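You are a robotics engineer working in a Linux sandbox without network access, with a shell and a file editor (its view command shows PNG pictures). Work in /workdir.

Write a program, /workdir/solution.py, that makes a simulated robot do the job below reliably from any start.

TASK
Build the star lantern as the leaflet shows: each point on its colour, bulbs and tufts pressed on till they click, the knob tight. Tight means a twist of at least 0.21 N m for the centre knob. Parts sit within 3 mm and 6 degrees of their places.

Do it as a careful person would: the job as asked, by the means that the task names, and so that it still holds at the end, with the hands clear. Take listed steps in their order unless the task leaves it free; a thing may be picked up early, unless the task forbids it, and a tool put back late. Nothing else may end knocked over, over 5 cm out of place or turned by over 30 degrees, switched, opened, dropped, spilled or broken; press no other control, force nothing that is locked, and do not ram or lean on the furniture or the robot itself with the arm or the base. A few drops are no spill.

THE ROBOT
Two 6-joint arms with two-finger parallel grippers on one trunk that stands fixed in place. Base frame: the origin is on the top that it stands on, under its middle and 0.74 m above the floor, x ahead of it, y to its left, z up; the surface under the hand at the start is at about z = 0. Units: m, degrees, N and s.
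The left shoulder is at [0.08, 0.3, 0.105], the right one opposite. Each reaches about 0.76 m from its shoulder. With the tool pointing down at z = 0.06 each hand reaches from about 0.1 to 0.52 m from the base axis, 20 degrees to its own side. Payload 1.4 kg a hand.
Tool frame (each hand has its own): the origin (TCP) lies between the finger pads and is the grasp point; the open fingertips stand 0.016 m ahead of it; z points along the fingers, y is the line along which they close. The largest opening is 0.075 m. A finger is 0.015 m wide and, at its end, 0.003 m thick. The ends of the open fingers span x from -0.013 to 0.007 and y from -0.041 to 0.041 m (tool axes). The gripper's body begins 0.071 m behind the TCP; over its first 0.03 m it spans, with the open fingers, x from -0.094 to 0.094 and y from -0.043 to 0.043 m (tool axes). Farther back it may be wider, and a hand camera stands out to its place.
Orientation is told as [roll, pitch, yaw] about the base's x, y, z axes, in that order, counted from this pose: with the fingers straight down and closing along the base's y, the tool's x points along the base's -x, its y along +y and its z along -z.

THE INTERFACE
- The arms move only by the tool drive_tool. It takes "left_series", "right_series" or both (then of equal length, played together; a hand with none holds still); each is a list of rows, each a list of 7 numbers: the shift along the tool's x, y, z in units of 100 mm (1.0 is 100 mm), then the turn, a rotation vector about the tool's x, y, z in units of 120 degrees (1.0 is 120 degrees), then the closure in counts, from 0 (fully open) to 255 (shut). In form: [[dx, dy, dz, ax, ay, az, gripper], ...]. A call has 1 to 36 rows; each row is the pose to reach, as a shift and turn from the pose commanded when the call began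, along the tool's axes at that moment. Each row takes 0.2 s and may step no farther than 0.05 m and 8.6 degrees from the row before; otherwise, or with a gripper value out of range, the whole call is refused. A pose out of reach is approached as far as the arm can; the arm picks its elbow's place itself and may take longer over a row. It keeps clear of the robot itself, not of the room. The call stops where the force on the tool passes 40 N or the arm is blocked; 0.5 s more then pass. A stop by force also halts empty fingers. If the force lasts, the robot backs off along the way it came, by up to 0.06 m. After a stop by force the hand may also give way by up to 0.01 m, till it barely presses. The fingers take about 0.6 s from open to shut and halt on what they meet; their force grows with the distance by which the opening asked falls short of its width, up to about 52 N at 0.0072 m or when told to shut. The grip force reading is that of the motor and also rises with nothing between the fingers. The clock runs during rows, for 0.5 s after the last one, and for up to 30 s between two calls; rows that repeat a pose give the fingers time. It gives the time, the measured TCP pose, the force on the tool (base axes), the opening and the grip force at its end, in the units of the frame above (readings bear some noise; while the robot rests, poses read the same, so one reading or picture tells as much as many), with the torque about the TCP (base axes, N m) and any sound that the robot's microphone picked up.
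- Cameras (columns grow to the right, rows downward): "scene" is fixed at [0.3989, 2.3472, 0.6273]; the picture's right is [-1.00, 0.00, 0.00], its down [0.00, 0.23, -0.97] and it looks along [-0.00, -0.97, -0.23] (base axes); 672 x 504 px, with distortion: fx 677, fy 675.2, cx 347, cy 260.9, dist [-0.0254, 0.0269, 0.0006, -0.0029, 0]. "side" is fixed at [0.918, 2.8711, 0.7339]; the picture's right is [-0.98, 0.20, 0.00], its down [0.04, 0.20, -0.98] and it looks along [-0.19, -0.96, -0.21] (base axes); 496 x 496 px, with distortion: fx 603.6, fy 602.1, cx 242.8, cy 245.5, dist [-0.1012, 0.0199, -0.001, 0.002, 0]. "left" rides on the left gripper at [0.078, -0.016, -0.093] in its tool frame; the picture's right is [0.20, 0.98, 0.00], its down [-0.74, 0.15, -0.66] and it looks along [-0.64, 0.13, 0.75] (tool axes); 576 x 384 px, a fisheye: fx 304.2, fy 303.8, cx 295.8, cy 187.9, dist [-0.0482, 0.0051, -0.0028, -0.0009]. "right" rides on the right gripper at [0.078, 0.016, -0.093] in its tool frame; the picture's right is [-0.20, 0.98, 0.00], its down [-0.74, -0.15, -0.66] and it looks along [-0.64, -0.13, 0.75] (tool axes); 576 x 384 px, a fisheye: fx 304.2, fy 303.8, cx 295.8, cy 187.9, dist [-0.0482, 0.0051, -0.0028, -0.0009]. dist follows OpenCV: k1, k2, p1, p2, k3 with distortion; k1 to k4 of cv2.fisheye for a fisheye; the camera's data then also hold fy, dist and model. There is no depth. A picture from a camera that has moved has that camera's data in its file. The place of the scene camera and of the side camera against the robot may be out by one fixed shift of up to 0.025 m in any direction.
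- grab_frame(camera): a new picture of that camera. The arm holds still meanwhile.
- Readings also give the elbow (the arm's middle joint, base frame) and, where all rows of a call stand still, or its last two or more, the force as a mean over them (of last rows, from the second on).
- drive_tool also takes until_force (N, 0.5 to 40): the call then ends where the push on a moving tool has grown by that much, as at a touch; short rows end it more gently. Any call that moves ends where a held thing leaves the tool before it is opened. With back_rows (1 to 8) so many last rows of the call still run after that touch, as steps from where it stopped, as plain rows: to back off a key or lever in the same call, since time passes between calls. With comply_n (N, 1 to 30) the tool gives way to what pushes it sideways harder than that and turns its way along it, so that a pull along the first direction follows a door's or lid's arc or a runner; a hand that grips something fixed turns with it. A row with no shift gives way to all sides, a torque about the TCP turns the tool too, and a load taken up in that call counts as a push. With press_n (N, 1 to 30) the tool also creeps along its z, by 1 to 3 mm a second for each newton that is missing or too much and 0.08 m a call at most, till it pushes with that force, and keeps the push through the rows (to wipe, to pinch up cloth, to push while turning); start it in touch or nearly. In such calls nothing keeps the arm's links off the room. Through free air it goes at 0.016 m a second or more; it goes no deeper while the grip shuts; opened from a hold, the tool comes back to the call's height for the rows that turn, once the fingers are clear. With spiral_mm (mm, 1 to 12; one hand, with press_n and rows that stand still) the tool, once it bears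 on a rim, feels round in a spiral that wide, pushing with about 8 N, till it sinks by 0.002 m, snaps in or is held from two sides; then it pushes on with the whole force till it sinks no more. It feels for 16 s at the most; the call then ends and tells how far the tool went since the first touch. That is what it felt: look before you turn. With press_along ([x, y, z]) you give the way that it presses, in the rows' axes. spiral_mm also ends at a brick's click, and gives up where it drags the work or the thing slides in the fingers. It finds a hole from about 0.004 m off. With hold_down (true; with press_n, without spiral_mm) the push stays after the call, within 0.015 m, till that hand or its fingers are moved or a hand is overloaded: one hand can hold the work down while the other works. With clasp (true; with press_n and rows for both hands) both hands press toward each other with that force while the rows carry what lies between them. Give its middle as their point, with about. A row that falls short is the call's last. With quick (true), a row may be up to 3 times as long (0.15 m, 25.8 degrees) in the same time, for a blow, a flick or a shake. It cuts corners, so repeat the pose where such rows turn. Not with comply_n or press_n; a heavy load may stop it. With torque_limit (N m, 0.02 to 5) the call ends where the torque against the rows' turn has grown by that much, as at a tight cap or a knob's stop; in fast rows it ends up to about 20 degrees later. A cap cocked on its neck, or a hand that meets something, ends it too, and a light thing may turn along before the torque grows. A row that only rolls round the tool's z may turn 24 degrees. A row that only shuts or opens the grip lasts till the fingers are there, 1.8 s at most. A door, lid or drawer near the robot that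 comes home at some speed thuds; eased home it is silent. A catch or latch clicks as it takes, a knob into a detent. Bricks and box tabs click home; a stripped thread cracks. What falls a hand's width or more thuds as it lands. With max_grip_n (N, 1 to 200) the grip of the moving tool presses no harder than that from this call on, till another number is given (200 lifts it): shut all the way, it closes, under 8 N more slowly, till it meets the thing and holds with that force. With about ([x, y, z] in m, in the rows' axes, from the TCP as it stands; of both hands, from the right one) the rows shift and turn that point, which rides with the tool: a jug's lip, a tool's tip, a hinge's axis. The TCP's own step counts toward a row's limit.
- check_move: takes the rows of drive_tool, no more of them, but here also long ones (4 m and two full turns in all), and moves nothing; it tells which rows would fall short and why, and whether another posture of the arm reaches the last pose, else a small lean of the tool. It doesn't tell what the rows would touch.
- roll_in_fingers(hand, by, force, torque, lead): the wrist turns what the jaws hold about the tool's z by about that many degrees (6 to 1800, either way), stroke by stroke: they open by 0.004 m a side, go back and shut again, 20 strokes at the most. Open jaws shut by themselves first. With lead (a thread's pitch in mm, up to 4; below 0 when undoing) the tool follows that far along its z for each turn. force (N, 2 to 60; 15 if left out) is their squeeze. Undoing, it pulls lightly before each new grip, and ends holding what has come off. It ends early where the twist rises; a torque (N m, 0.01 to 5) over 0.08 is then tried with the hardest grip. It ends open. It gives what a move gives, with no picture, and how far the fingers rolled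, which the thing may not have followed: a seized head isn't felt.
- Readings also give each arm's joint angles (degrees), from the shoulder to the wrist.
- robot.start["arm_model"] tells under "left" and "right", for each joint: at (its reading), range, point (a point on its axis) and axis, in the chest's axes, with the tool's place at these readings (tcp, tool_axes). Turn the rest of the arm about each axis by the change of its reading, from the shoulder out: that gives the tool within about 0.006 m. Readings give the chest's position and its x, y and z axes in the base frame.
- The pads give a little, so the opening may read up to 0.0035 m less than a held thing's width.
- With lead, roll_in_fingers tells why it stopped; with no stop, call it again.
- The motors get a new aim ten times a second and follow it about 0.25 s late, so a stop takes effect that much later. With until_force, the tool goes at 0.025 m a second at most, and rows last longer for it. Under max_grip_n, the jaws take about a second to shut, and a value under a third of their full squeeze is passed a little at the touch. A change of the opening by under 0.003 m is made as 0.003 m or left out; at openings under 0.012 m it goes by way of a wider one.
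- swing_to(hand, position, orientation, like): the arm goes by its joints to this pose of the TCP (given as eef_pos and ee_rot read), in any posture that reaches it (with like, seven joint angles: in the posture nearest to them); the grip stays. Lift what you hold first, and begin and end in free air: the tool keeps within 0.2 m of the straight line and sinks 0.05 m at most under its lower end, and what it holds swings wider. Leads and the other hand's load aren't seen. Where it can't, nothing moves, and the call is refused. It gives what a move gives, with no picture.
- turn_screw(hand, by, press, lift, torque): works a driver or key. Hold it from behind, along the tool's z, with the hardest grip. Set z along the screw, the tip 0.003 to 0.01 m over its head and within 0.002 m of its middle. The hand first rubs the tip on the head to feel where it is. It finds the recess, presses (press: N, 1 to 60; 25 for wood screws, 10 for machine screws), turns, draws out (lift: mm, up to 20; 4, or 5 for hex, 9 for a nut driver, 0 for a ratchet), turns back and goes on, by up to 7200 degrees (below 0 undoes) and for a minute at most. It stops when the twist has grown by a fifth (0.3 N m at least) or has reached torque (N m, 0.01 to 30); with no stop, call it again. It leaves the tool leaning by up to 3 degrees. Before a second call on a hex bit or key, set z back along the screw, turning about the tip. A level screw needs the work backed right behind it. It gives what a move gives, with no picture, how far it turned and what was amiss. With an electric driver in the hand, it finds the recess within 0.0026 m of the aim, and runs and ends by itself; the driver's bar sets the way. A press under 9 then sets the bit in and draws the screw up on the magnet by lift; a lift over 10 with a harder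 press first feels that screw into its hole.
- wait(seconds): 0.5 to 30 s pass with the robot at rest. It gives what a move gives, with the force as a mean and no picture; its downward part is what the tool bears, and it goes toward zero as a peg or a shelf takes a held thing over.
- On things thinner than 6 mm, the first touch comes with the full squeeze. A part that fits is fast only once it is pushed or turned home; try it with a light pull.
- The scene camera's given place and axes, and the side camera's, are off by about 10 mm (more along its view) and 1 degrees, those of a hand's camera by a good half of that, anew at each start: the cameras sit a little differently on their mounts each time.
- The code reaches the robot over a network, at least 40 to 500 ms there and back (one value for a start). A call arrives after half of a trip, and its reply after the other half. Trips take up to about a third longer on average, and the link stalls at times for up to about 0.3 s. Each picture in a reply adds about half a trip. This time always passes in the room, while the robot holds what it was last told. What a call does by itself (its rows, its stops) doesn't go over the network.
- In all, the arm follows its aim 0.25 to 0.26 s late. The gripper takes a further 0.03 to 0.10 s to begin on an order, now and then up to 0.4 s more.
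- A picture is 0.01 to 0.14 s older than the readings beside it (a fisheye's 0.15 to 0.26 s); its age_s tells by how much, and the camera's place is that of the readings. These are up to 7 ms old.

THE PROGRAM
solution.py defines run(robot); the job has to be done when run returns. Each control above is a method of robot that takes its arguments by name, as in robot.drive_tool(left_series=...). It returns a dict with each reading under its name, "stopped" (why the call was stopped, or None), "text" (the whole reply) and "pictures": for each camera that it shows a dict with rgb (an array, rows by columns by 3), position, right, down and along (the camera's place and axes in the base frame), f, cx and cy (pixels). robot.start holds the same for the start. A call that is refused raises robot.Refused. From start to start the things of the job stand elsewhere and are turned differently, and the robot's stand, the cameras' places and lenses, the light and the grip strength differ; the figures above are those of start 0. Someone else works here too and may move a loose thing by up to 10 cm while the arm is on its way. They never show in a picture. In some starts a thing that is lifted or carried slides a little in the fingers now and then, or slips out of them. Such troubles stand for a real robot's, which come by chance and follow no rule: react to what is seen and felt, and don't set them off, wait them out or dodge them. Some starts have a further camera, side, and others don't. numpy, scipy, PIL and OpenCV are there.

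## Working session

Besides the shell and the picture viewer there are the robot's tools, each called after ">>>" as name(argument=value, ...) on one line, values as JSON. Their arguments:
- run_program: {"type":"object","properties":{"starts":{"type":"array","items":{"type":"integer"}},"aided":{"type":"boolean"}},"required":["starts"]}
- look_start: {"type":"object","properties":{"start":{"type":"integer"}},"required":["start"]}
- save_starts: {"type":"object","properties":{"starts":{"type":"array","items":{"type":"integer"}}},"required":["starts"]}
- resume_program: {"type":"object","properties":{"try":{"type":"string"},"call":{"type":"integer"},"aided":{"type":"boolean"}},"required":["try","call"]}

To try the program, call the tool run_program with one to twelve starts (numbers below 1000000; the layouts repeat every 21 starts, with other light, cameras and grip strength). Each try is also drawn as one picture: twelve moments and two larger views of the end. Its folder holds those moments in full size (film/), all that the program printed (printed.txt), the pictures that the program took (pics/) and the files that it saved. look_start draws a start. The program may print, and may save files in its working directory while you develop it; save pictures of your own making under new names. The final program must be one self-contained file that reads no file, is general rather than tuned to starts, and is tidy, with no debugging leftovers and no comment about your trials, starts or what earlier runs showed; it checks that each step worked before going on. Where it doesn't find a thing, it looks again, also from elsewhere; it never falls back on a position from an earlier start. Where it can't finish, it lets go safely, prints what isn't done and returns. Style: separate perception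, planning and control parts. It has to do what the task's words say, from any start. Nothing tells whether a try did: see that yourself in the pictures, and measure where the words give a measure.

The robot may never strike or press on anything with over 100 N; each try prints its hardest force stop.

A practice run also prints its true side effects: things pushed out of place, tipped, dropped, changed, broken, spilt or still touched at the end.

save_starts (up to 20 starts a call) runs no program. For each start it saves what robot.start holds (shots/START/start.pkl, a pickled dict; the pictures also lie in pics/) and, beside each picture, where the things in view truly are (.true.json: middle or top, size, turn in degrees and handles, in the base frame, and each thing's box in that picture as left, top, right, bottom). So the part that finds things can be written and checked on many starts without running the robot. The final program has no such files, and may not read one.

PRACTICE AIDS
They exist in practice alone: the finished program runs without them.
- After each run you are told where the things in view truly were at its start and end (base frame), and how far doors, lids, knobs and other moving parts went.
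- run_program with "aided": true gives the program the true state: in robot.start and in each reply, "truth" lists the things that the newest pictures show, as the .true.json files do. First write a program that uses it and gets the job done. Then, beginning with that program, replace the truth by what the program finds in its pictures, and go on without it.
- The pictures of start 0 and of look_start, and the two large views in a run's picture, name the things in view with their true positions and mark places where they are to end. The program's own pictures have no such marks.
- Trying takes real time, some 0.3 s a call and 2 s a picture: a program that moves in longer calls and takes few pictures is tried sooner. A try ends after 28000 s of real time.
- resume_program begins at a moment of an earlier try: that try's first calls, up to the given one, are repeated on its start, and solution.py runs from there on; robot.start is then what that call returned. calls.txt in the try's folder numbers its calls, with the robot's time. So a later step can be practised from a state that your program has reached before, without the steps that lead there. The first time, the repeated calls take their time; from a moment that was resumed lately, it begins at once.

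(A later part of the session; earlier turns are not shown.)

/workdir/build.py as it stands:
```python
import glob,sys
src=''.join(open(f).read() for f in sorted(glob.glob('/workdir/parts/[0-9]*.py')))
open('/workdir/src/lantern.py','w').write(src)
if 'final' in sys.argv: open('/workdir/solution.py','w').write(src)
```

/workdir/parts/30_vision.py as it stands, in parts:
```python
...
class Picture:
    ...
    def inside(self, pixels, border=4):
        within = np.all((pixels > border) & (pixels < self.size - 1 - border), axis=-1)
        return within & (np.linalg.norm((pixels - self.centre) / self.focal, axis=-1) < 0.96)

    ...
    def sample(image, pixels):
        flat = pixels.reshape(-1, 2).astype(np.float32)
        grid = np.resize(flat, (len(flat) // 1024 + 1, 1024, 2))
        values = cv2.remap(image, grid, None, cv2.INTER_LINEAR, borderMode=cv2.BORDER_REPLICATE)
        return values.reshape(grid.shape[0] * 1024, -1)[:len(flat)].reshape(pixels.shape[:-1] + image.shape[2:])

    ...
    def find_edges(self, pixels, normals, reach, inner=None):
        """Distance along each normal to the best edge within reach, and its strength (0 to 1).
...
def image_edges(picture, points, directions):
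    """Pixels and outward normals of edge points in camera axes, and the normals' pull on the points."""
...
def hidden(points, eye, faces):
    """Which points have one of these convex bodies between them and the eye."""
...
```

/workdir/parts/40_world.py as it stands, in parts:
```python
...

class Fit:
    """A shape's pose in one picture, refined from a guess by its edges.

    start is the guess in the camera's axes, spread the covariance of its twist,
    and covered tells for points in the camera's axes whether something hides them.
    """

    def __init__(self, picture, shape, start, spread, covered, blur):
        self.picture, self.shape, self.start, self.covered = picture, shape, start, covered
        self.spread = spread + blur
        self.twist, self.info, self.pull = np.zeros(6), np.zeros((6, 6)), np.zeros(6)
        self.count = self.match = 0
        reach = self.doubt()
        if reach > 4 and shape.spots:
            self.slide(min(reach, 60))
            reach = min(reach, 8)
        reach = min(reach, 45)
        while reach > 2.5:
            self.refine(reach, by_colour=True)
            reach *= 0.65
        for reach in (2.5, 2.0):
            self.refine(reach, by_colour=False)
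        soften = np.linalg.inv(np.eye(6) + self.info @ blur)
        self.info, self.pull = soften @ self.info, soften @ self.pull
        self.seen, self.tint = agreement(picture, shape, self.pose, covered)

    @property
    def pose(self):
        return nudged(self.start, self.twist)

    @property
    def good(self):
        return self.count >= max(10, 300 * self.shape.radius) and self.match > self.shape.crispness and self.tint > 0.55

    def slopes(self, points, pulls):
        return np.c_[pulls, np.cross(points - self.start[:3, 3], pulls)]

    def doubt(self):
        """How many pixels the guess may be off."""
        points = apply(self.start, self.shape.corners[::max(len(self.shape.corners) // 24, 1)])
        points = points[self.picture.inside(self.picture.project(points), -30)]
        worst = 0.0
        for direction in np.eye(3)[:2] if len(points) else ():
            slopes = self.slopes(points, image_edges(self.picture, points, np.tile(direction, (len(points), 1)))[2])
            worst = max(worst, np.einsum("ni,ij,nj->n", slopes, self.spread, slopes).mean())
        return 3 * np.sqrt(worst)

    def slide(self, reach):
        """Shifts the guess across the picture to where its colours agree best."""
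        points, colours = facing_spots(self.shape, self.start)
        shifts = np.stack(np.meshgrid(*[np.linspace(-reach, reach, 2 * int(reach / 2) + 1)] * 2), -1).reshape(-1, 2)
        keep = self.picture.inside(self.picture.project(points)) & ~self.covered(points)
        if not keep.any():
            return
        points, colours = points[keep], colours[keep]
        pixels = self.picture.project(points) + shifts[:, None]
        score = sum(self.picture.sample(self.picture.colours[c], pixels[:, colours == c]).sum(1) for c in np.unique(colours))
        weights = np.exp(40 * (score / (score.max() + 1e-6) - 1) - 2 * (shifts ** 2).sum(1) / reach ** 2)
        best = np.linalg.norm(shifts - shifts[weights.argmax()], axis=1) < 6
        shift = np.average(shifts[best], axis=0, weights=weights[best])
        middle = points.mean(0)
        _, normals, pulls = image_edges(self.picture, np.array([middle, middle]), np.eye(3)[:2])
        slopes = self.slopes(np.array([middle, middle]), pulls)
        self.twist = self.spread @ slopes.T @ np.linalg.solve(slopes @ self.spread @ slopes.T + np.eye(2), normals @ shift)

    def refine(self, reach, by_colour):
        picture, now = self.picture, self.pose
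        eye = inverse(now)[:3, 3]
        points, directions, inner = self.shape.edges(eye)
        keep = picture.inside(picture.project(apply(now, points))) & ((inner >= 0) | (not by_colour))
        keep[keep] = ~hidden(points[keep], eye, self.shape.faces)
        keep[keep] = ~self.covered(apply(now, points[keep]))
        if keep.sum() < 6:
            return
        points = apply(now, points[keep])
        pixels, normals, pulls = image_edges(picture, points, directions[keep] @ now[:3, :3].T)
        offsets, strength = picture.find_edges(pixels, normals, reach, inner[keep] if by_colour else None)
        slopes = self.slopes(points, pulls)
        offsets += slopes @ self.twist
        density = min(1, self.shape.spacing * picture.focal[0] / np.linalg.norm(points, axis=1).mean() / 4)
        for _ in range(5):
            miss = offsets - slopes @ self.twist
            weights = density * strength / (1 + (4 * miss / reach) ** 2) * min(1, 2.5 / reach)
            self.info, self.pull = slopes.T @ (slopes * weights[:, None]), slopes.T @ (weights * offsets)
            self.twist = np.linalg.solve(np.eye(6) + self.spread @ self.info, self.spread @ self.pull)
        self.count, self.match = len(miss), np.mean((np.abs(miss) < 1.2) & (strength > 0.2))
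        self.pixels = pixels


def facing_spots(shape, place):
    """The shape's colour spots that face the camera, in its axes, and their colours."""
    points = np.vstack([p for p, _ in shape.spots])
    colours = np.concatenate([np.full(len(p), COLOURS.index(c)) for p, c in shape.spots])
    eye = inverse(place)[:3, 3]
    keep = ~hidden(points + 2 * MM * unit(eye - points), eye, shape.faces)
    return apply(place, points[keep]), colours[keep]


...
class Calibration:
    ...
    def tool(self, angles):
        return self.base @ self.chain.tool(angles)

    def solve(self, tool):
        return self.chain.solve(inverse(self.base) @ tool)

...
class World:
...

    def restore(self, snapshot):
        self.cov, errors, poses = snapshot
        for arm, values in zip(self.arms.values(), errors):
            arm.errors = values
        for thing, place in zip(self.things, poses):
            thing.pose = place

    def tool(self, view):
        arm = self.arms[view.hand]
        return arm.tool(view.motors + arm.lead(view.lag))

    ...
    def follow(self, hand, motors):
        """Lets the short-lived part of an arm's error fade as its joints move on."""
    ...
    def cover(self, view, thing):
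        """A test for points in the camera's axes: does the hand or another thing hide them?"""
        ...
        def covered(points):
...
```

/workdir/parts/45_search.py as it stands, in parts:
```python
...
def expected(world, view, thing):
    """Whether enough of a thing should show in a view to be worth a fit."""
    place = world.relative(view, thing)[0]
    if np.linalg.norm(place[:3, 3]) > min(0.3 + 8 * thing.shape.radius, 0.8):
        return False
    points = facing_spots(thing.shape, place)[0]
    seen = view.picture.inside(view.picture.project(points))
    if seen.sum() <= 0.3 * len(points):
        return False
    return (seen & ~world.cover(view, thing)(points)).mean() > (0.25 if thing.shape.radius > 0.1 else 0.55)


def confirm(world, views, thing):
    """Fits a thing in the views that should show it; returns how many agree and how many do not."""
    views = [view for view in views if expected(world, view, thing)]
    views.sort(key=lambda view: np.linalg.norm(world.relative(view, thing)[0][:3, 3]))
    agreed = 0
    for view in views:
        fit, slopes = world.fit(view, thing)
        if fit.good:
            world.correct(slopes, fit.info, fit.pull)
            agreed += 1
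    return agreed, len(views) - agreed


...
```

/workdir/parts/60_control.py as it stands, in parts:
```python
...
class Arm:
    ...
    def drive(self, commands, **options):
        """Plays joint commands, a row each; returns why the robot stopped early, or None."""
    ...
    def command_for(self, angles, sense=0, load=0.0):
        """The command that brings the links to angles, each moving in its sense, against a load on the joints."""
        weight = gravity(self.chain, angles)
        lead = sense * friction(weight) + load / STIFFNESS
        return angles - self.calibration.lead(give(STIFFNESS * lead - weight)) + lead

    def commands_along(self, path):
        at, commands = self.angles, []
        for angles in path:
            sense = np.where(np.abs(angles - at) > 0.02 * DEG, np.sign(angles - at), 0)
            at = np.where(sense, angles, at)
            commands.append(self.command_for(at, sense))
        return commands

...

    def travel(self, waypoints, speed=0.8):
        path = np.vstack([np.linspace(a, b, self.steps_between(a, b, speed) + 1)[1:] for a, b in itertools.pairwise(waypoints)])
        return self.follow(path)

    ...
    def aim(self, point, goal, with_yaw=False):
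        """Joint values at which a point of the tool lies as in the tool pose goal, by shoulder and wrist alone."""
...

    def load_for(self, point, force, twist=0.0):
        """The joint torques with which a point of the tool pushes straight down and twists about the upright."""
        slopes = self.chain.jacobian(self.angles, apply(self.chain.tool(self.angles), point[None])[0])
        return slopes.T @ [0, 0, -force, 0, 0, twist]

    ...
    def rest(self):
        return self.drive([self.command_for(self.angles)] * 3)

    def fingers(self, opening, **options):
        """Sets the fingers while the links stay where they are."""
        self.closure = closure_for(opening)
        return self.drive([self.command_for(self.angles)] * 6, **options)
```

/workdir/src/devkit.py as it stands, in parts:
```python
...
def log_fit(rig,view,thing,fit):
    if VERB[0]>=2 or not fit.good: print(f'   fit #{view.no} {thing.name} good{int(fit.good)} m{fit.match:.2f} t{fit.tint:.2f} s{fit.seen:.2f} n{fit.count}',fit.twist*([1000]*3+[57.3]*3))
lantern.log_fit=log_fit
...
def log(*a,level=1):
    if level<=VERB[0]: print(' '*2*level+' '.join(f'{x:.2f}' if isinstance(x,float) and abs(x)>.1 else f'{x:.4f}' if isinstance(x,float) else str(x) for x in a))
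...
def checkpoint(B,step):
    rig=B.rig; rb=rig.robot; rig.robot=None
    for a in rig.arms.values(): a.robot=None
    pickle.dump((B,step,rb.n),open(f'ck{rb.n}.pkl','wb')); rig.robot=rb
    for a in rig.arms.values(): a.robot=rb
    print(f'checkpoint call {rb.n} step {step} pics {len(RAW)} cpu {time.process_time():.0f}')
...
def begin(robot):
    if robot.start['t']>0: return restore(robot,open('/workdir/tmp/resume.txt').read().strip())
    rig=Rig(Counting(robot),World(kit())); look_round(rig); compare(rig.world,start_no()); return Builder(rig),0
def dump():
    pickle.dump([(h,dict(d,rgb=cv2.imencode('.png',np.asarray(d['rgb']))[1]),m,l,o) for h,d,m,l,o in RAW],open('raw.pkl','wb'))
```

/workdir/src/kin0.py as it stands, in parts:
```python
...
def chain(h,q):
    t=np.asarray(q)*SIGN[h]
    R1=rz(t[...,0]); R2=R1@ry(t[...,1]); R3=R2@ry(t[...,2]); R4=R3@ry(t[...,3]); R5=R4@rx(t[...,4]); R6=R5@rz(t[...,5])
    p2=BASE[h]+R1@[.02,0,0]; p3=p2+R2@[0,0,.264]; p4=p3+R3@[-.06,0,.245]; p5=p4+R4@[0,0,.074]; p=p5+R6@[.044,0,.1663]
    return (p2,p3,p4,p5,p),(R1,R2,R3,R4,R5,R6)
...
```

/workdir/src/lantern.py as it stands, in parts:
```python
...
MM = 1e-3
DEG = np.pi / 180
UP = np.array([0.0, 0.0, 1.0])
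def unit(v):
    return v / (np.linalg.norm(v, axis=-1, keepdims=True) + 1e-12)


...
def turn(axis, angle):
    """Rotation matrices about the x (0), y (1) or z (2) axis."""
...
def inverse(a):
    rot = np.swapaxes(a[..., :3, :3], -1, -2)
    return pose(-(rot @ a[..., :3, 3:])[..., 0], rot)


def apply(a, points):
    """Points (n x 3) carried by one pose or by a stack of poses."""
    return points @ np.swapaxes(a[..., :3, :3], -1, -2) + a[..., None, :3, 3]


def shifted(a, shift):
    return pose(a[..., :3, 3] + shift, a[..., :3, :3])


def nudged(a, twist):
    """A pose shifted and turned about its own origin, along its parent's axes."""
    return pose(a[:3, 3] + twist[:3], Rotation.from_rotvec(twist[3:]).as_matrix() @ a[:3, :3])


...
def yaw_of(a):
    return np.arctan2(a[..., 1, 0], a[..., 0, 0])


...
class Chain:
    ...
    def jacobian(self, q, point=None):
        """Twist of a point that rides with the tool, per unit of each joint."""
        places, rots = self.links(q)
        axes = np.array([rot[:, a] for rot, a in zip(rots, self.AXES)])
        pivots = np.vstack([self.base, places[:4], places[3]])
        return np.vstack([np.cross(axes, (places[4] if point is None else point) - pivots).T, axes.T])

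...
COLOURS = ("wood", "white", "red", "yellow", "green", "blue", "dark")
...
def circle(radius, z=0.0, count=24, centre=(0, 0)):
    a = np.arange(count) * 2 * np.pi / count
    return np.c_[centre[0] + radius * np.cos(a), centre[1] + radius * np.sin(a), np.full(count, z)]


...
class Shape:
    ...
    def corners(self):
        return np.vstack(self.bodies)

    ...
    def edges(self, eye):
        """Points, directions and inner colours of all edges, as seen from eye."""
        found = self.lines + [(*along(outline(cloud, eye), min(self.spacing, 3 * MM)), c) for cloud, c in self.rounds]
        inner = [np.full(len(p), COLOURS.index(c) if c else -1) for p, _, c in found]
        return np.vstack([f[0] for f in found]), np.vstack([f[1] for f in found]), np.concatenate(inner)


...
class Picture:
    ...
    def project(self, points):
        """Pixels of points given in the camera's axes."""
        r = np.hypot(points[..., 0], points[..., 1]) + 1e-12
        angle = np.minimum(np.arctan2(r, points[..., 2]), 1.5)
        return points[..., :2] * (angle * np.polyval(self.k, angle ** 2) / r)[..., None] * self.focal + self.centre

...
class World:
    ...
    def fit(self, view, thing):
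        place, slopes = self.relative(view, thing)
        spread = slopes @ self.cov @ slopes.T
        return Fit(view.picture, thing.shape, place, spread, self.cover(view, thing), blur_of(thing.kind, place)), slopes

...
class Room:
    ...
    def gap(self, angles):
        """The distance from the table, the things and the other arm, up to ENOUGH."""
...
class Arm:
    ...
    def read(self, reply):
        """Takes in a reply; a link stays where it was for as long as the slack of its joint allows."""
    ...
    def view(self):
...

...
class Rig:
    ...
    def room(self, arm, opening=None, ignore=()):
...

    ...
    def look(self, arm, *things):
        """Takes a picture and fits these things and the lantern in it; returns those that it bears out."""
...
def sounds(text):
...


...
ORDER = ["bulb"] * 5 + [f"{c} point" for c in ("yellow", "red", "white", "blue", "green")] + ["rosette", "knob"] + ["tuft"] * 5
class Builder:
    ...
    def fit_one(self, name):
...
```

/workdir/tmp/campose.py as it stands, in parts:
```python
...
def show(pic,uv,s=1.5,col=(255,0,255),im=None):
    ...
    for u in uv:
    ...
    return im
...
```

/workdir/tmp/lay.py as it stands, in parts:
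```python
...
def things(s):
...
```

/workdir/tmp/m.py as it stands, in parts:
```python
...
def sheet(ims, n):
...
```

```bash
cd /workdir && cat >> src/devkit.py <<'E'
_lf=log_fit; FAILS=[]
def overlay(view,fit,text):
    im=cv2.resize(np.asarray(RAW[view.no][1]['rgb'])[:,:,::-1],None,fx=3,fy=3,interpolation=cv2.INTER_CUBIC)
    px=getattr(fit,'pixels',view.picture.project(apply(fit.pose,fit.shape.corners)))
    for u in px: cv2.circle(im,(int((u[0]*3+1)*16),int((u[1]*3+1)*16)),20,(255,0,255),-1,cv2.LINE_AA,4)
    c=(px.min(0)+px.max(0))/2*3; h=max(np.ptp(px,axis=0).max()*3*.7,110); M=np.array([[190/h,0,190-c[0]*190/h],[0,190/h,190-c[1]*190/h]])
    im=cv2.warpAffine(cv2.GaussianBlur(im,(0,0),max(h/500,.3)),M,(380,380)); cv2.putText(im,text,(3,14),0,.45,(0,255,255),1); return im
SHOW=[lambda thing,fit: not fit.good]
def log_fit(rig,view,thing,fit):
    _lf(rig,view,thing,fit)
    if SHOW[0](thing,fit): cv2.imwrite(f'fit_{view.no:03d}_{thing.name.replace(" ","")}.png',overlay(view,fit,f'{view.no} {thing.name} m{fit.match:.2f} t{fit.tint:.2f} n{fit.count}'))
lantern.log_fit=log_fit
def main(robot,body):
    import traceback; out=sys.stdout; sys.stdout=open('log.txt','w',buffering=1)
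    try: body(robot)
    except Exception: traceback.print_exc(file=sys.stdout); print(traceback.format_exc()[-300:],file=out)
    sys.stdout=out
E
cat > tmp/fits.py <<'E'
import sys,glob,cv2,os; sys.path[:0]=['/workdir/tmp']
from m import sheet
if os.path.exists('/workdir/tmp/a.png'): os.remove('/workdir/tmp/a.png')
fs=sorted(f for p in sys.argv[1:] for f in glob.glob('/workdir/runs/'+p+'.png')); print(len(fs)); fs=fs[::(len(fs)-1)//12+1]
cv2.imwrite('/workdir/tmp/a.png',sheet([cv2.imread(f) for f in fs],min(4,len(fs))))
E
cat > tmp/lg.sh <<'E'
#!/bin/bash
grep -v "fit #.*good1\|trim" /workdir/runs/$1/log.txt | cut -c1-150 | awk '/^ *miss/{printf "%s ",$2; next}{print}'
E
chmod +x tmp/lg.sh
echo /workdir/runs/016_start0/ck418.pkl > tmp/resume.txt
cat > solution.py <<'E'
import sys; sys.path[:0]=['/workdir/src']
from devkit import *
def body(robot):
    B,step=begin(robot); SHOW[0]=lambda t,f: not f.good or t.name=='blue point'
    for k in range(step,12):
        checkpoint(B,k); B.fit_one(ORDER[k])
    checkpoint(B,12)
def run(robot): main(robot,body)
E
```

```text
(no output)
```

>>> resume_program(try="016_start0", call=418)

```text
start 0: the program ran to its end; ended at 753 s after 41 calls; force stops 0; side effects: none; picture: runs/017_start0/film.png
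truly, at the start (base frame, m): star frame middle [0.471, 0.162, 0.039], turned -129.0 degrees; red star point middle [0.639, 0.358, 0.032], turned 45.0 degrees; yellow star point middle [0.35, -0.033, 0.032], turned -42.0 degrees; green star point middle [0.718, 0.282, 0.032], turned 49.0 degrees; blue star point middle [0.531, 0.47, 0.032], turned 47.0 degrees; white star point middle [0.303, -0.145, 0.032], turned -48.0 degrees; centre rosette middle [0.194, -0.241, 0.009], turned -152.0 degrees; lantern bulb middle [0.236, 0.254, 0.022], turned -132.0 degrees; lantern bulb middle [0.208, 0.222, 0.022], turned -132.0 degrees; lantern bulb middle [0.18, 0.191, 0.022], turned -132.0 degrees; lantern bulb middle [0.152, 0.16, 0.022], turned -132.0 degrees; lantern bulb middle [0.125, 0.128, 0.022], turned -132.0 degrees; tinsel tuft middle [0.264, 0.083, 0.014], turned -130.0 degrees; tinsel tuft middle [0.208, 0.046, 0.014], turned -111.0 degrees; tinsel tuft middle [0.239, -0.028, 0.014], turned -138.0 degrees; tinsel tuft middle [0.182, -0.13, 0.014], turned -134.0 degrees
truly, at the end (base frame, m): star frame middle [0.471, 0.162, 0.039], turned -129.0 degrees; red star point middle [0.532, 0.112, 0.038], turned -40.0 degrees; yellow star point middle [0.434, 0.087, 0.038], turned -112.0 degrees; green star point middle [0.718, 0.282, 0.032], turned 49.0 degrees; blue star point middle [0.445, 0.247, 0.038], turned 105.0 degrees; white star point middle [0.537, 0.212, 0.038], turned 33.0 degrees; centre rosette middle [0.194, -0.241, 0.009], turned -152.0 degrees; lantern bulb middle [0.4, 0.17, 0.03], turned -150.0 degrees; tinsel tuft middle [0.264, 0.083, 0.014], turned -130.0 degrees; tinsel tuft middle [0.208, 0.046, 0.014], turned -111.0 degrees; tinsel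 tuft middle [0.239, -0.028, 0.014], turned -138.0 degrees; tinsel tuft middle [0.182, -0.13, 0.014], turned -134.0 degrees; tinsel tuft middle [0.151, -0.003, 0.014], turned -150.0 degrees; centre knob middle [0.095, -0.023, 0.011], turned -100.0 degrees; lantern leaflet middle [0.76, -0.02, 0.133], turned -134.0 degrees
r/src/lantern.py", line 1769, in fit_one
    self.hands.pick(arm, thing, transfer.grip)
    ~~~~~~~~~~~~~~~^^^^^^^^^^^^^^^^^^^^^^^^^^^
  File "/workdir/src/lantern.py", line 1632, in pick
    raise Trouble(f"the {thing.name} is not where it was")
lantern.Trouble: the green point is not where it was
```

```bash
cd /workdir && tmp/lg.sh 017_start0 | head -20; python tmp/fits.py '017_start0/fit_*'
```

```text
checkpoint call 418 step 8 pics 0 cpu 1
  == blue point left final True cost 1.20 pitch 25 [0.45 0.24]
1.26 0.40   grip off [ 0.84  0.25 -0.52  0.1   0.53 -0.62]
  opening 0.0146 52.20
   fit #5 blue point good0 m0.61 t0.92 s0.96 n212 [ 0.06  0.17  0.89  0.21 -2.86  1.76]
  held [-0.11 -0.   -0.56 -0.28 -0.54 -0.55]
   fit #6 blue point good0 m0.45 t0.78 s0.88 n204 [ 0.37  1.01 -0.64  0.14 -6.68  7.05]
   fit #7 frame good0 m0.84 t0.00 s0.00 n114 [-0.09 -0.09 -0.12  0.   -0.02 -0.  ]
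   fit #7 blue point good0 m0.50 t0.70 s0.92 n206 [-0.19  0.4   0.98  0.21 -5.54  5.29]
2.58    fit #8 frame good0 m0.89 t0.00 s0.00 n114 [-0.06 -0.24 -0.2   0.01 -0.04  0.03]
   fit #8 blue point good0 m0.50 t0.75 s0.92 n206 [ 0.31  0.77 -0.02  0.28 -6.15  6.64]
0.88    fit #9 blue point good0 m0.48 t0.69 s0.92 n202 [-0.22  0.42  1.27  0.93 -5.38  5.36]
2.86    fit #10 blue point good0 m0.48 t0.65 s0.96 n210 [-0.27  0.27  1.83  0.25 -5.09  4.62]
0.88   offered [-0.68  0.06  3.76  0.74 -0.25 -0.02]
  5 N [-0.64 -1.16 -0.08  0.88 -0.49  0.07] []
   fit #11 blue point good0 m0.40 t0.72 s0.92 n161 [-0.25  0.79  1.18 -0.23 -6.31  6.8 ]
  rest [-0.79 -0.99 -0.09  0.88 -0.46  0.  ]
   fit #12 blue point good0 m0.56 t0.74 s0.85 n153 [-5.88 -2.15 -0.74 -0.04  0.39 -0.5 ]
  released False [-0.81 -0.98 -0.09  0.88 -0.46 -0.01] []
checkpoint call 457 step 9 pics 13 cpu 4
16
```

View /workdir/tmp/a.png

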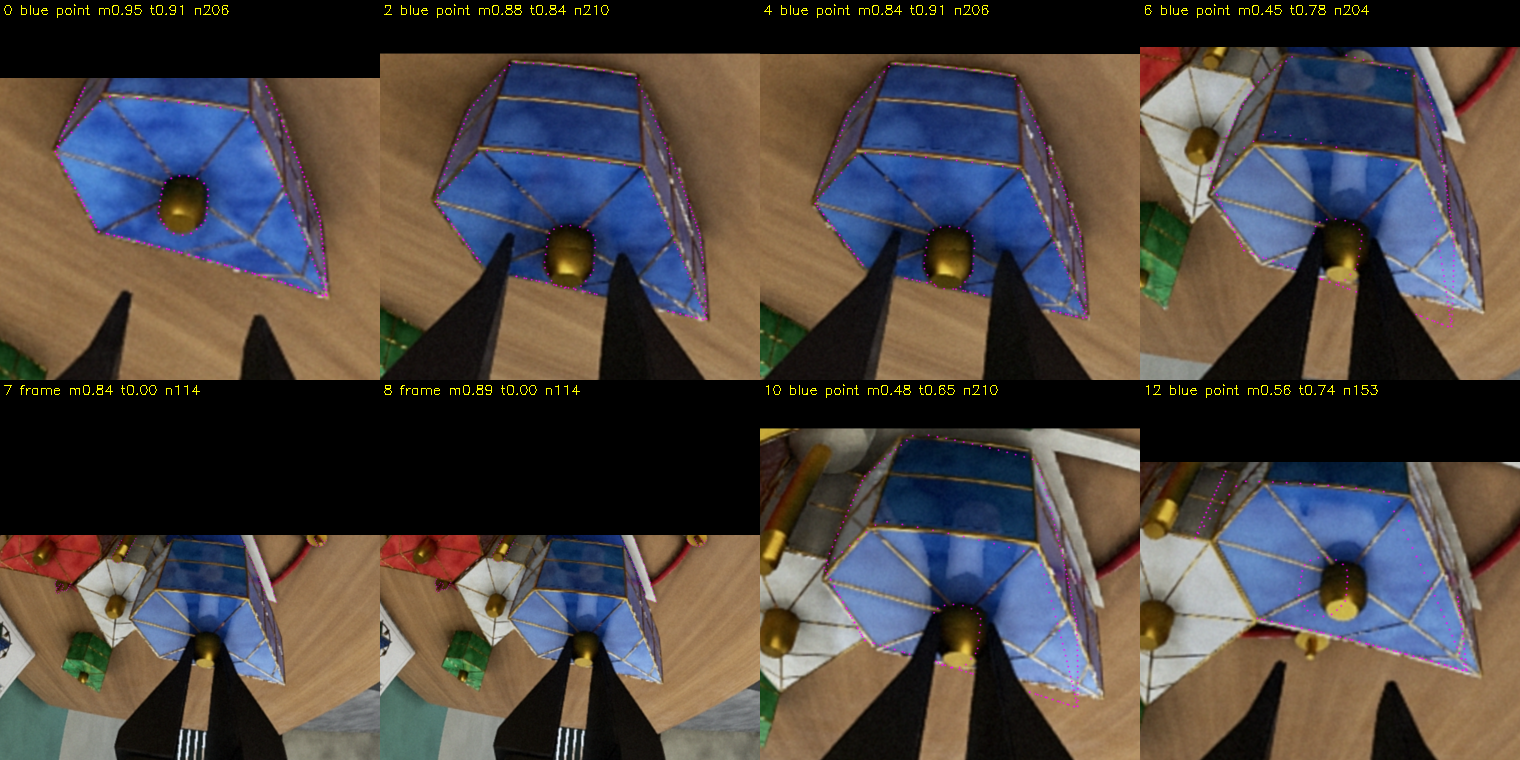

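```bash
cd /workdir
python - <<'E'
p='/workdir/parts/40_world.py'; s=open(p).read()
a=s.index("class Fit:"); b=s.index("def facing_spots")
s=s[:a]+'''class Fit:
    """A shape's pose in one picture, refined from a guess by its edges.

    start is the guess in the camera's axes, spread the covariance of its twist,
    and covered tells for points in the camera's axes whether something hides them.
    """

    def __init__(self, picture, shape, start, spread, covered, blur):
        self.picture, self.shape, self.start, self.covered = picture, shape, start, covered
        self.spread = spread + blur
        doubt, results = self.doubt(), []
        for approach in (self.as_guessed, self.by_outline, self.by_colour):
            self.twist, self.info, self.pull = np.zeros(6), np.zeros((6, 6)), np.zeros(6)
            self.count = self.match = 0
            approach(doubt)
            for reach in (2.5, 2.0):
                self.refine(reach)
            self.tint = agreement(picture, shape, self.pose, covered)
            strain = self.twist @ np.linalg.solve(self.spread, self.twist)
            results.append((self.good + self.match - 0.004 * strain, dict(vars(self))))
            if self.good and self.match > 0.82:
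                break
        vars(self).update(max(results, key=lambda result: result[0])[1])
        soften = np.linalg.inv(np.eye(6) + self.info @ blur)
        self.info, self.pull = soften @ self.info, soften @ self.pull

    @property
    def pose(self):
        return nudged(self.start, self.twist)

    @property
    def good(self):
        return self.count >= max(10, 300 * self.shape.radius) and self.match > self.shape.crispness and self.tint > 0.55

    def slopes(self, points, pulls):
        return np.c_[pulls, np.cross(points - self.start[:3, 3], pulls)]

    def doubt(self):
        """How many pixels the guess may be off."""
        points = apply(self.start, self.shape.corners[::max(len(self.shape.corners) // 24, 1)])
        points = points[self.picture.inside(self.picture.project(points), -30)]
        worst = 0.0
        for direction in np.eye(3)[:2] if len(points) else ():
            slopes = self.slopes(points, image_edges(self.picture, points, np.tile(direction, (len(points), 1)))[2])
            worst = max(worst, np.einsum("ni,ij,nj->n", slopes, self.spread, slopes).mean())
        return np.clip(3 * np.sqrt(worst), 3, 60)

    def as_guessed(self, doubt):
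        self.refine(min(doubt, 4))

    def by_outline(self, doubt):
        self.slide(doubt, with_edges=True)
        for reach in (7, 5, 3.5):
            self.refine(min(doubt, reach))

    def by_colour(self, doubt):
        reach = min(doubt, 8 if self.slide(doubt, with_edges=False) else 45)
        while reach > 2.5:
            self.refine(reach, by_colour=True)
            reach *= 0.65

    def slide(self, reach, with_edges):
        """Shifts the guess across the picture to where its colours, and its edges too, agree best."""
        picture = self.picture
        points, colours = visible_spots(picture, self.shape, self.start, self.covered)
        if len(points) < 4:
            return False
        shifts = np.stack(np.meshgrid(*[np.linspace(-reach, reach, 2 * int(reach / 2) + 1)] * 2), -1).reshape(-1, 2)
        pixels = picture.project(points) + shifts[:, None]
        score = sum(picture.sample(picture.colours[c], pixels[:, colours == c]).sum(1) for c in np.unique(colours)) / len(points)
        rim, directions, _ = self.visible_edges()
        if with_edges and len(rim):
            stride = len(rim) // 150 + 1
            pixels, normals, _ = image_edges(picture, rim[::stride], directions[::stride])
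            pixels = pixels + shifts[:, None]
            change = picture.sample(picture.image, pixels + 1.5 * normals) - picture.sample(picture.image, pixels - 1.5 * normals)
            score += np.minimum(np.linalg.norm(change, axis=-1) / 45, 1).mean(1)
        weights = np.exp(40 * score - 40 * score.max() - 2 * (shifts ** 2).sum(1) / reach ** 2)
        best = np.linalg.norm(shifts - shifts[weights.argmax()], axis=1) < 6
        shift = np.average(shifts[best], axis=0, weights=weights[best])
        middle = np.tile(points.mean(0), (2, 1))
        _, normals, pulls = image_edges(picture, middle, np.eye(3)[:2])
        slopes = self.slopes(middle, pulls)
        self.twist = self.spread @ slopes.T @ np.linalg.solve(slopes @ self.spread @ slopes.T + np.eye(2), normals @ shift)
        return True

    def visible_edges(self):
        """Points and directions in the camera's axes, and inner colours, of the edges that should show."""
        now = self.pose
        eye = inverse(now)[:3, 3]
        points, directions, inner = self.shape.edges(eye)
        keep = self.picture.inside(self.picture.project(apply(now, points)))
        keep[keep] = ~hidden(points[keep], eye, self.shape.faces)
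        keep[keep] = ~self.covered(apply(now, points[keep]))
        return apply(now, points[keep]), directions[keep] @ now[:3, :3].T, inner[keep]

    def refine(self, reach, by_colour=False):
        points, directions, inner = self.visible_edges()
        keep = (inner >= 0) | (not by_colour)
        if keep.sum() < 6:
            return
        picture, points = self.picture, points[keep]
        pixels, normals, pulls = image_edges(picture, points, directions[keep])
        offsets, strength = picture.find_edges(pixels, normals, reach, inner[keep] if by_colour else None)
        slopes = self.slopes(points, pulls)
        offsets += slopes @ self.twist
        density = min(1, self.shape.spacing * picture.focal[0] / np.linalg.norm(points, axis=1).mean() / 4)
        for _ in range(5):
            miss = offsets - slopes @ self.twist
            weights = density * strength / (1 + (4 * miss / reach) ** 2) * min(1, 2.5 / reach)
            self.info, self.pull = slopes.T @ (slopes * weights[:, None]), slopes.T @ (weights * offsets)
            self.twist = np.linalg.solve(np.eye(6) + self.spread @ self.info, self.spread @ self.pull)
        self.count, self.match = len(miss), np.mean((np.abs(miss) < 1.2) & (strength > 0.2))
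        self.pixels = pixels


'''+s[b:]
a=s.index("def facing_spots"); b=s.index("# ====",a)
s=s[:a]+'''def visible_spots(picture, shape, place, covered):
    """The shape's colour spots that should show, in the camera's axes, and their colours."""
    points = np.vstack([np.zeros((0, 3))] + [p for p, _ in shape.spots])
    colours = np.array([COLOURS.index(c) for p, c in shape.spots for _ in p], int)
    eye = inverse(place)[:3, 3]
    keep = picture.inside(picture.project(apply(place, points)))
    keep[keep] = ~hidden(points[keep] + 2 * MM * unit(eye - points[keep]), eye, shape.faces)
    keep[keep] = ~covered(apply(place, points[keep]))
    return apply(place, points[keep]), colours[keep]


def agreement(picture, shape, place, covered):
    """How well a shape's colours show at a place in the camera's axes; middling if few of them are in view."""
    points, colours = visible_spots(picture, shape, place, covered)
    u, v = picture.project(points).round().astype(int).T
    return (picture.colours[colours, v, u].sum() + 2 * 0.7) / (len(points) + 2)


'''+s[b:]
open(p,'w').write(s)
p='/workdir/parts/45_search.py'; s=open(p).read()
a=s.index("    points = facing_spots"); b=s.index("def confirm")
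s=s[:a]+'''    points = thing.shape.edges(inverse(place)[:3, 3])[0][::5]
    points = apply(place, points)
    seen = view.picture.inside(view.picture.project(points))
    seen[seen] = ~world.cover(view, thing)(points[seen])
    return seen.mean() > (0.06 if thing.mounted else 0.3 if thing.shape.radius > 0.1 else 0.55)


'''+s[b:]
s=s.replace('''    points = thing.shape.edges(inverse(place)[:3, 3])[0][::5]
    points = apply(place, points)
''','''    points = apply(place, thing.shape.edges(inverse(place)[:3, 3])[0][::3])
''')
open(p,'w').write(s)
p='/workdir/parts/30_vision.py'; s=open(p).read()
s=s.replace('''        grid = np.resize(flat, (len(flat) // 1024 + 1, 1024, 2))''','''        grid = np.resize(flat, (len(flat) // 1024 + 1, 1024, 2))''')
open(p,'w').write(s)
p='/workdir/src/devkit.py'; s=open(p).read()
s=s.replace(" s{fit.seen:.2f}","")
s=s.replace("    if SHOW[0](thing,fit): cv2.imwrite(","    if not fit.good or fit.match<.75: pickle.dump((rig.world,RAW[view.no],rig.world.things.index(thing)),open(f'case_{view.no:03d}_{thing.name.replace(\" \",\"\")}.pkl','wb'))\n    if SHOW[0](thing,fit): cv2.imwrite(")
open(p,'w').write(s)
E
python build.py; echo /workdir/runs/017_start0/ck457.pkl > tmp/resume.txt; ls runs/017_start0/*.pkl; head -3 runs/017_start0/calls.txt; tail -1 runs/017_start0/calls.txt; sed -i 's/; SHOW\[0\]=.*//' solution.py
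```

```text
runs/017_start0/ck418.pkl
runs/017_start0/ck457.pkl
1 0.2 s grab_frame
2 0.6 s grab_frame
3 3.4 s drive_tool
459 752.8 s grab_frame
```

>>> resume_program(try="017_start0", call=457)

```text
start 0: the program ran to its end; ended at 913 s after 105 calls; force stops 0; side effects: parol knob is still touched; picture: runs/018_start0/film.png
truly, at the start (base frame, m): star frame middle [0.471, 0.162, 0.039], turned -129.0 degrees; red star point middle [0.639, 0.358, 0.032], turned 45.0 degrees; yellow star point middle [0.35, -0.033, 0.032], turned -42.0 degrees; green star point middle [0.718, 0.282, 0.032], turned 49.0 degrees; blue star point middle [0.531, 0.47, 0.032], turned 47.0 degrees; white star point middle [0.303, -0.145, 0.032], turned -48.0 degrees; centre rosette middle [0.194, -0.241, 0.009], turned -152.0 degrees; lantern bulb middle [0.236, 0.254, 0.022], turned -132.0 degrees; lantern bulb middle [0.208, 0.222, 0.022], turned -132.0 degrees; lantern bulb middle [0.18, 0.191, 0.022], turned -132.0 degrees; lantern bulb middle [0.152, 0.16, 0.022], turned -132.0 degrees; lantern bulb middle [0.125, 0.128, 0.022], turned -132.0 degrees; tinsel tuft middle [0.264, 0.083, 0.014], turned -130.0 degrees; tinsel tuft middle [0.208, 0.046, 0.014], turned -111.0 degrees; tinsel tuft middle [0.239, -0.028, 0.014], turned -138.0 degrees; tinsel tuft middle [0.182, -0.13, 0.014], turned -134.0 degrees
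truly, at the end (base frame, m): star frame middle [0.469, 0.162, 0.039], turned -129.0 degrees; red star point middle [0.531, 0.112, 0.038], turned -39.0 degrees; yellow star point middle [0.434, 0.086, 0.038], turned -111.0 degrees; green star point middle [0.38, 0.171, 0.038], turned 177.0 degrees; blue star point middle [0.442, 0.247, 0.038], turned 105.0 degrees; white star point middle [0.535, 0.212, 0.038], turned 33.0 degrees; centre rosette middle [0.465, 0.166, 0.062], turned -100.0 degrees; tinsel tuft middle [0.264, 0.083, 0.014], turned -130.0 degrees; tinsel tuft middle [0.208, 0.046, 0.014], turned -111.0 degrees; tinsel tuft middle [0.239, -0.028, 0.014], turned -138.0 degrees; tinsel tuft middle [0.182, -0.13, 0.014], turned -134.0 degrees; tinsel tuft middle [0.151, -0.003, 0.014], turned -150.0 degrees; centre knob middle [0.464, 0.166, 0.088], turned 12.0 degrees; bulb block middle [0.182, 0.19, 0.008], turned -132.0 degrees; lantern leaflet middle [0.76, -0.02, 0.133], turned -134.0 degrees
```

```bash
cd /workdir && tmp/lg.sh 018_start0 | head -60; python tmp/fits.py '018_start0/fit_*'
```

```text
checkpoint call 457 step 9 pics 0 cpu 1
  == green point left final False cost 7.60 pitch 55 [0.41 0.39]
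0.10   grip off [ 0.21  0.08 -2.57 -0.1   0.77  0.12]
  opening 0.0146 52.50
  held [-2.55 -0.18 -1.03 -0.09 -1.18 -0.14]
   fit #5 blue point good0 m0.84 t0.30 n142 [-1.03 -0.12  0.07 -0.08 -1.45 -0.95]
   fit #5 green point good0 m0.83 t0.42 n195 [-0.11  0.17 -0.49 -0.13 -0.2   0.05]
  set down 0.59 0.16
  == green point left final True cost 1.20 pitch 10 [0.4  0.18]
0.25   grip off [-0.42  0.11 -0.52 -0.04  0.97 -0.07]
  opening 0.0146 52.20
  held [-1.1   0.2  -0.53 -0.68 -0.97 -0.95]
1.80 0.42 1.96 0.42   offered [ 0.5  -0.1   1.95 -0.11 -0.75  0.02]
  5 N [ 0.86 -0.08  1.83 -0.1  -0.83  0.04] []
  rest [ 1.02  0.39  1.93 -0.05 -0.74 -0.08]
  released True [ 1.    0.6   1.94 -0.04 -0.64  0.26] []
checkpoint call 510 step 10 pics 19 cpu 9
  == rosette left final True cost 3.10 pitch 45 [0.47 0.17]
2.57 0.50   grip off [ 0.14  0.5  -1.53  0.14  0.49 -0.74]
  opening 0.0262 35.70
  held [-1.38  0.12 -0.78 -0.81 -0.27 -0.06]
   fit #26 frame good0 m0.64 t0.70 n14 [-0.12 -0.05 -0.03  0.01  0.   -0.01]
1.56    fit #27 frame good0 m0.60 t0.70 n15 [ 0.03  0.01 -0.   -0.    0.    0.  ]
0.13   offered [ 0.46 -0.8  24.76  0.18 -0.16 -0.15]
  5 N [ 1.15 -2.03  0.8   2.59  0.91 -0.15] []
   fit #28 frame good0 m0.86 t0.70 n21 [ 0.47  0.18  0.3  -0.02  0.05 -0.01]
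  rest [ 1.06 -2.91  1.19  2.43  0.84 -0.22]
  released True [ 0.06 -0.24  0.95  2.41  0.83 -0.21] []
checkpoint call 540 step 11 pics 30 cpu 13
  == knob left final True cost 3.50 pitch 20 [0.47 0.17]
2.78 0.82   grip off [ 0.68  0.72 -0.77  0.71 -0.33  0.23]
  opening 0.0286 51.90
  held [-1.58  0.02 -0.47  0.2  -0.49  0.18]
0.35   offered [ 0.37 -0.36  6.24  0.72 -0.55 -0.13]
  5 N [ 0.59 -0.47  6.12  0.71 -0.61 -0.11] []
  rest [ 0.14 -0.87  6.42  0.86 -0.61 -0.39]
checkpoint call 562 step 12 pics 39 cpu 16
5
```

```bash
cd /workdir
python - <<'E'
p='/workdir/parts/60_control.py'; s=open(p).read()
a=s.index("    def commands_along"); b=s.index("    def travel")
s=s[:a]+'''    def follow(self, path, hold=2, load=lambda angles: 0.0):
        """Carries the links through path, a row for each of its points."""
        at, commands = self.angles, []
        for angles in path:
            sense = np.where(np.abs(angles - at) > 0.02 * DEG, np.sign(angles - at), 0)
            at = np.where(sense, angles, at)
            commands.append(self.command_for(at, sense, load(at)))
        return self.drive(commands + commands[-1:] * hold)

'''+s[b:]
a=s.index("    def load_for"); b=s.index("    def rest")
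s=s[:a]+'''    def pressing(self, point, force, twist=0.0):
        """The joint torques, by posture, with which a point of the tool pushes straight down and twists clockwise."""
        def load(angles):
            return self.chain.jacobian(angles, apply(self.chain.tool(angles), point[None])[0]).T @ [0, 0, -force, 0, 0, -twist]
        return load

    def push(self, point, goal, force):
        """Brings a point of the tool down to where the tool pose goal has it, and pushes there."""
        angles = self.aim(point, goal)
        return self.drive([self.command_for(angles, 0, self.pressing(point, force)(angles))] * 5)

'''+s[b:]
open(p,'w').write(s)
p='/workdir/parts/40_world.py'; s=open(p).read()
s=s.replace('''        return self.count >= max(10, 300 * self.shape.radius) and self.match > self.shape.crispness and self.tint > 0.55''','''        sharp = self.count > 80 and self.match > 0.78
        return (self.count >= max(10, 150 * self.shape.radius) and self.match > self.shape.crispness
                and self.tint > (0.2 if sharp else 0.55))''')
open(p,'w').write(s)
E
python build.py; echo /workdir/runs/018_start0/ck562.pkl > tmp/resume.txt
cat > solution.py <<'E'
import sys; sys.path[:0]=['/workdir/src']
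from devkit import *
def body(robot):
    B,step=begin(robot); rig=B.rig; W=B.world; a=rig.arms['left']; k=[t for t in W.things if t.kind=='knob'][0]; tip=k.pose[:3,3]
    T0=a.tool; axis=pose((T0@k.pose)[:3,3]); zref=(B.frame.pose)[2,3]
    def turned(ang,dz=0): return shifted(axis@pose(rot=turn(2,ang))@inverse(axis)@T0,UP*dz)
    angs=np.arange(-120,121,15)*DEG; q,m=a.calibration.solve(np.array([turned(x) for x in angs])); print((m/DEG).round()); print(rig.room(a,ignore=[k]).gap(q)*1000)
    def now(): return yaw_of(a.tool@inverse(T0))
    def dz(): return (a.tool@k.pose)[2,3]-axis[2,3]
    total=0
    for stroke in range(9):
        for n in range(3 if stroke==0 else 6):
            a0=now(); path=a.calibration.solve(np.array([turned(a0-x*DEG,dz()) for x in (5,10,15,20)]))[0]; a.heard=''
            a.follow(path,hold=3,load=a.pressing(tip,6)); total+=a0-now(); r=a.reply; F=np.array(r['left_mean force']); 
            tz=r['left_wrist_torque'][2]+np.cross((a.tool[:3,3]-(a.tool@k.pose)[:3,3]),r['left_wrist_force'])[2]
            print(stroke,f'total {total/DEG:.0f} step {(a0-now())/DEG:.1f} z {((a.tool@k.pose)[2,3]-zref)*1000:.1f} tz {tz:.2f}',((a.tool@k.pose)[:2,3]-axis[:2,3])*1000,F,sounds(a.heard))
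            if a0-now()<17*DEG: checkpoint(B,12); return
        a.rest(); a.fingers(.042); h=dz(); a0=now()
        a.follow(a.calibration.solve(np.array([turned(x,h+.001) for x in np.linspace(a0,60*DEG,20)[1:]]))[0]); rig.look(a,B.frame); a.fingers(0,max_grip_n=50); print('op',a.opening)
def run(robot): main(robot,body)
E
```

```text
(no output)
```

>>> resume_program(try="018_start0", call=562)

```text
start 0: the program ran to its end; ended at 1120 s after 96 calls; force stops 0; side effects: parol rosette is still touched; parol knob is still touched; picture: runs/019_start0/film.png
truly, at the start (base frame, m): star frame middle [0.471, 0.162, 0.039], turned -129.0 degrees; red star point middle [0.639, 0.358, 0.032], turned 45.0 degrees; yellow star point middle [0.35, -0.033, 0.032], turned -42.0 degrees; green star point middle [0.718, 0.282, 0.032], turned 49.0 degrees; blue star point middle [0.531, 0.47, 0.032], turned 47.0 degrees; white star point middle [0.303, -0.145, 0.032], turned -48.0 degrees; centre rosette middle [0.194, -0.241, 0.009], turned -152.0 degrees; lantern bulb middle [0.236, 0.254, 0.022], turned -132.0 degrees; lantern bulb middle [0.208, 0.222, 0.022], turned -132.0 degrees; lantern bulb middle [0.18, 0.191, 0.022], turned -132.0 degrees; lantern bulb middle [0.152, 0.16, 0.022], turned -132.0 degrees; lantern bulb middle [0.125, 0.128, 0.022], turned -132.0 degrees; tinsel tuft middle [0.264, 0.083, 0.014], turned -130.0 degrees; tinsel tuft middle [0.208, 0.046, 0.014], turned -111.0 degrees; tinsel tuft middle [0.239, -0.028, 0.014], turned -138.0 degrees; tinsel tuft middle [0.182, -0.13, 0.014], turned -134.0 degrees
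truly, at the end (base frame, m): star frame middle [0.471, 0.161, 0.039], turned -129.0 degrees; red star point middle [0.532, 0.111, 0.038], turned -39.0 degrees; yellow star point middle [0.435, 0.086, 0.038], turned -111.0 degrees; green star point middle [0.382, 0.17, 0.038], turned 177.0 degrees; blue star point middle [0.444, 0.246, 0.038], turned 105.0 degrees; white star point middle [0.537, 0.212, 0.038], turned 33.0 degrees; centre rosette middle [0.466, 0.166, 0.062], turned -126.0 degrees; tinsel tuft middle [0.264, 0.083, 0.014], turned -130.0 degrees; tinsel tuft middle [0.208, 0.046, 0.014], turned -111.0 degrees; tinsel tuft middle [0.239, -0.028, 0.014], turned -138.0 degrees; tinsel tuft middle [0.182, -0.13, 0.014], turned -134.0 degrees; tinsel tuft middle [0.151, -0.003, 0.014], turned -150.0 degrees; centre knob middle [0.466, 0.165, 0.085], turned 90.0 degrees; bulb block middle [0.182, 0.19, 0.008], turned -132.0 degrees; lantern leaflet middle [0.76, -0.02, 0.133], turned -134.0 degrees
```

```bash
cd /workdir && tmp/lg.sh 019_start0 | head -70
```

```text
[  3.  10.  17.  18.  19.  20.  20.  20.  20.  19.  18.  14.   7.  -1.  -8. -14. -28.]
[2.83 2.55 2.86 2.68 2.79 2.49 2.4  2.54 2.21 2.18 2.53 2.41 2.42 2.77 2.65 2.92 2.52]
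0 total 20 step 19.8 z 76.6 tz 0.16 [-0.6  -0.93] [ 6.81 -4.01  8.63] []
0 total 40 step 19.9 z 76.8 tz 0.14 [-0.64 -1.2 ] [-9.22  1.03  4.06] []
0 total 59 step 19.6 z 76.9 tz 0.11 [-0.76 -1.75] [-8.87  0.71  3.94] []
op 0.0287
1 total 79 step 19.8 z 74.2 tz 0.18 [-0.29  0.23] [ 8.19 -4.91  9.18] []
1 total 99 step 19.9 z 74.2 tz 0.14 [-0.07 -0.79] [ 8.   -4.88  8.63] []
1 total 119 step 19.7 z 73.9 tz 0.15 [-0.29 -0.81] [ 7.06 -3.89  8.54] []
1 total 138 step 19.7 z 73.7 tz 0.12 [ 0.22 -1.34] [ 7.07 -4.15  8.74] []
1 total 158 step 19.9 z 73.7 tz 0.17 [-0.21 -1.63] [-7.89  0.34  4.67] []
1 total 178 step 19.6 z 73.8 tz 0.16 [-0.42 -2.21] [-8.67  0.74  4.51] []
op 0.0288
2 total 197 step 19.2 z 72.2 tz 0.16 [-0.14  0.82] [ 6.76 -4.18  7.78] []
2 total 217 step 19.9 z 72.2 tz 0.17 [ 0.09 -0.86] [ 7.67 -4.1   9.2 ] []
2 total 237 step 19.8 z 72.1 tz 0.18 [ 0.33 -0.98] [ 7.51 -4.06  8.49] []
2 total 257 step 19.7 z 71.9 tz 0.13 [ 0.47 -1.29] [ 6.66 -3.31  8.16] []
2 total 276 step 19.7 z 72.1 tz 0.16 [ 0.47 -1.76] [-8.97  0.95  3.97] []
2 total 296 step 19.9 z 71.9 tz 0.13 [ 0.27 -2.24] [-7.91  0.22  4.64] []
op 0.0287
3 total 316 step 19.5 z 69.1 tz 0.15 [-0.    0.96] [ 8.15 -4.66  9.16] []
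3 total 335 step 19.8 z 69.0 tz 0.17 [ 0.22 -0.33] [ 7.31 -4.21  8.92] []
3 total 355 step 19.6 z 68.9 tz 0.18 [ 0.53 -1.07] [ 7.03 -4.41  8.53] []
3 total 375 step 19.8 z 68.9 tz 0.19 [ 0.95 -1.53] [ 7.19 -3.86  8.62] []
3 total 395 step 19.9 z 68.9 tz 0.14 [ 0.74 -1.88] [-7.93  0.81  4.57] []
3 total 414 step 19.5 z 68.8 tz 0.15 [ 0.17 -2.38] [-7.63  0.6   4.98] []
op 0.0284
4 total 434 step 19.7 z 66.8 tz 0.14 [-0.    0.56] [ 7.52 -4.36  8.48] []
4 total 454 step 20.1 z 66.7 tz 0.15 [ 0.11 -0.75] [ 7.1  -4.29  9.09] []
4 total 474 step 19.9 z 66.5 tz 0.14 [ 0.43 -0.85] [ 7.23 -3.96  8.32] []
4 total 494 step 20.0 z 66.3 tz 0.17 [ 0.55 -1.12] [ 7.57 -4.24  8.6 ] []
4 total 514 step 20.2 z 66.0 tz 0.13 [ 0.59 -1.65] [-9.42  0.78  4.73] []
4 total 534 step 19.7 z 65.9 tz 0.14 [ 0.37 -2.01] [-9.08  0.69  4.37] []
op 0.0287
5 total 553 step 19.3 z 63.8 tz 0.16 [-0.34  0.03] [ 4.73 -3.37  7.17] []
5 total 573 step 19.7 z 63.6 tz 0.15 [-0.22 -0.92] [ 5.49 -3.88  7.5 ] []
5 total 593 step 19.7 z 63.4 tz 0.18 [ 0.07 -0.82] [ 7.17 -3.86  8.47] []
5 total 612 step 19.7 z 63.3 tz 0.14 [ 0.24 -1.03] [ 7.28 -3.76  9.06] []
5 total 632 step 19.7 z 63.4 tz 0.12 [ 0.21 -1.36] [-9.07  1.4   4.73] []
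5 total 652 step 19.7 z 63.5 tz 0.16 [ 0.18 -1.86] [-8.66  0.93  4.29] []
op 0.0288
6 total 671 step 19.5 z 60.6 tz 0.16 [ 0.25 -0.25] [ 7.25 -4.15  8.01] []
6 total 691 step 19.7 z 60.6 tz 0.17 [ 0.86 -0.47] [ 7.34 -4.27  8.49] []
6 total 711 step 19.6 z 60.6 tz 0.12 [ 1.14 -0.68] [ 7.03 -3.9   8.53] []
6 total 730 step 19.7 z 60.4 tz 0.16 [ 1.22 -1.21] [ 7.71 -3.78  8.76] []
6 total 750 step 19.8 z 60.3 tz 0.16 [ 1.33 -1.99] [-9.25  1.13  4.01] []
6 total 770 step 19.7 z 60.4 tz 0.17 [ 1.07 -2.57] [-8.28  0.48  4.67] []
   fit #6 frame good0 m0.62 t0.70 n65 [-0.27  0.24  0.25 -0.02 -0.01 -0.05]
op 0.0283
7 total 789 step 19.4 z 58.5 tz 0.16 [0.42 0.72] [ 8.32 -4.55  8.15] []
7 total 809 step 19.8 z 58.5 tz 0.15 [ 0.45 -0.65] [ 6.79 -4.15  8.31] []
7 total 829 step 19.6 z 58.4 tz 0.16 [ 0.7  -1.07] [ 7.63 -4.15  8.2 ] []
7 total 848 step 19.8 z 58.4 tz 0.16 [ 0.93 -1.27] [ 6.45 -3.45  7.66] []
7 total 868 step 19.8 z 58.4 tz 0.12 [ 0.81 -1.77] [-8.06  0.9   4.61] []
7 total 888 step 19.7 z 58.2 tz 0.16 [ 0.54 -1.96] [-8.41  0.01  4.61] []
   fit #7 frame good0 m0.59 t0.70 n66 [-0.03  0.48  0.66 -0.06  0.02 -0.01]
op 0.028
8 total 908 step 19.7 z 58.3 tz 0.14 [-0.96 -1.54] [ 7.93 -4.72  8.61] []
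8 total 927 step 19.5 z 58.3 tz 0.18 [-1.13 -1.4 ] [ 6.42 -4.22  8.33] []
8 total 947 step 20.0 z 58.2 tz 0.18 [-0.89 -1.21] [ 7.32 -4.71  8.71] []
8 total 967 step 19.5 z 57.9 tz 0.13 [-0.74 -1.01] [ 8.06 -4.35  8.67] []
8 total 986 step 19.5 z 58.1 tz 0.22 [-0.7  -0.81] [-9.56  1.28  4.71] []
8 total 1005 step 19.1 z 58.0 tz 0.22 [-0.55 -0.81] [-6.87 -0.12  5.5 ] []
   fit #8 frame good0 m0.57 t0.70 n67 [-0.27  0.41  0.49 -0.04 -0.   -0.05]
op 0.0286
```

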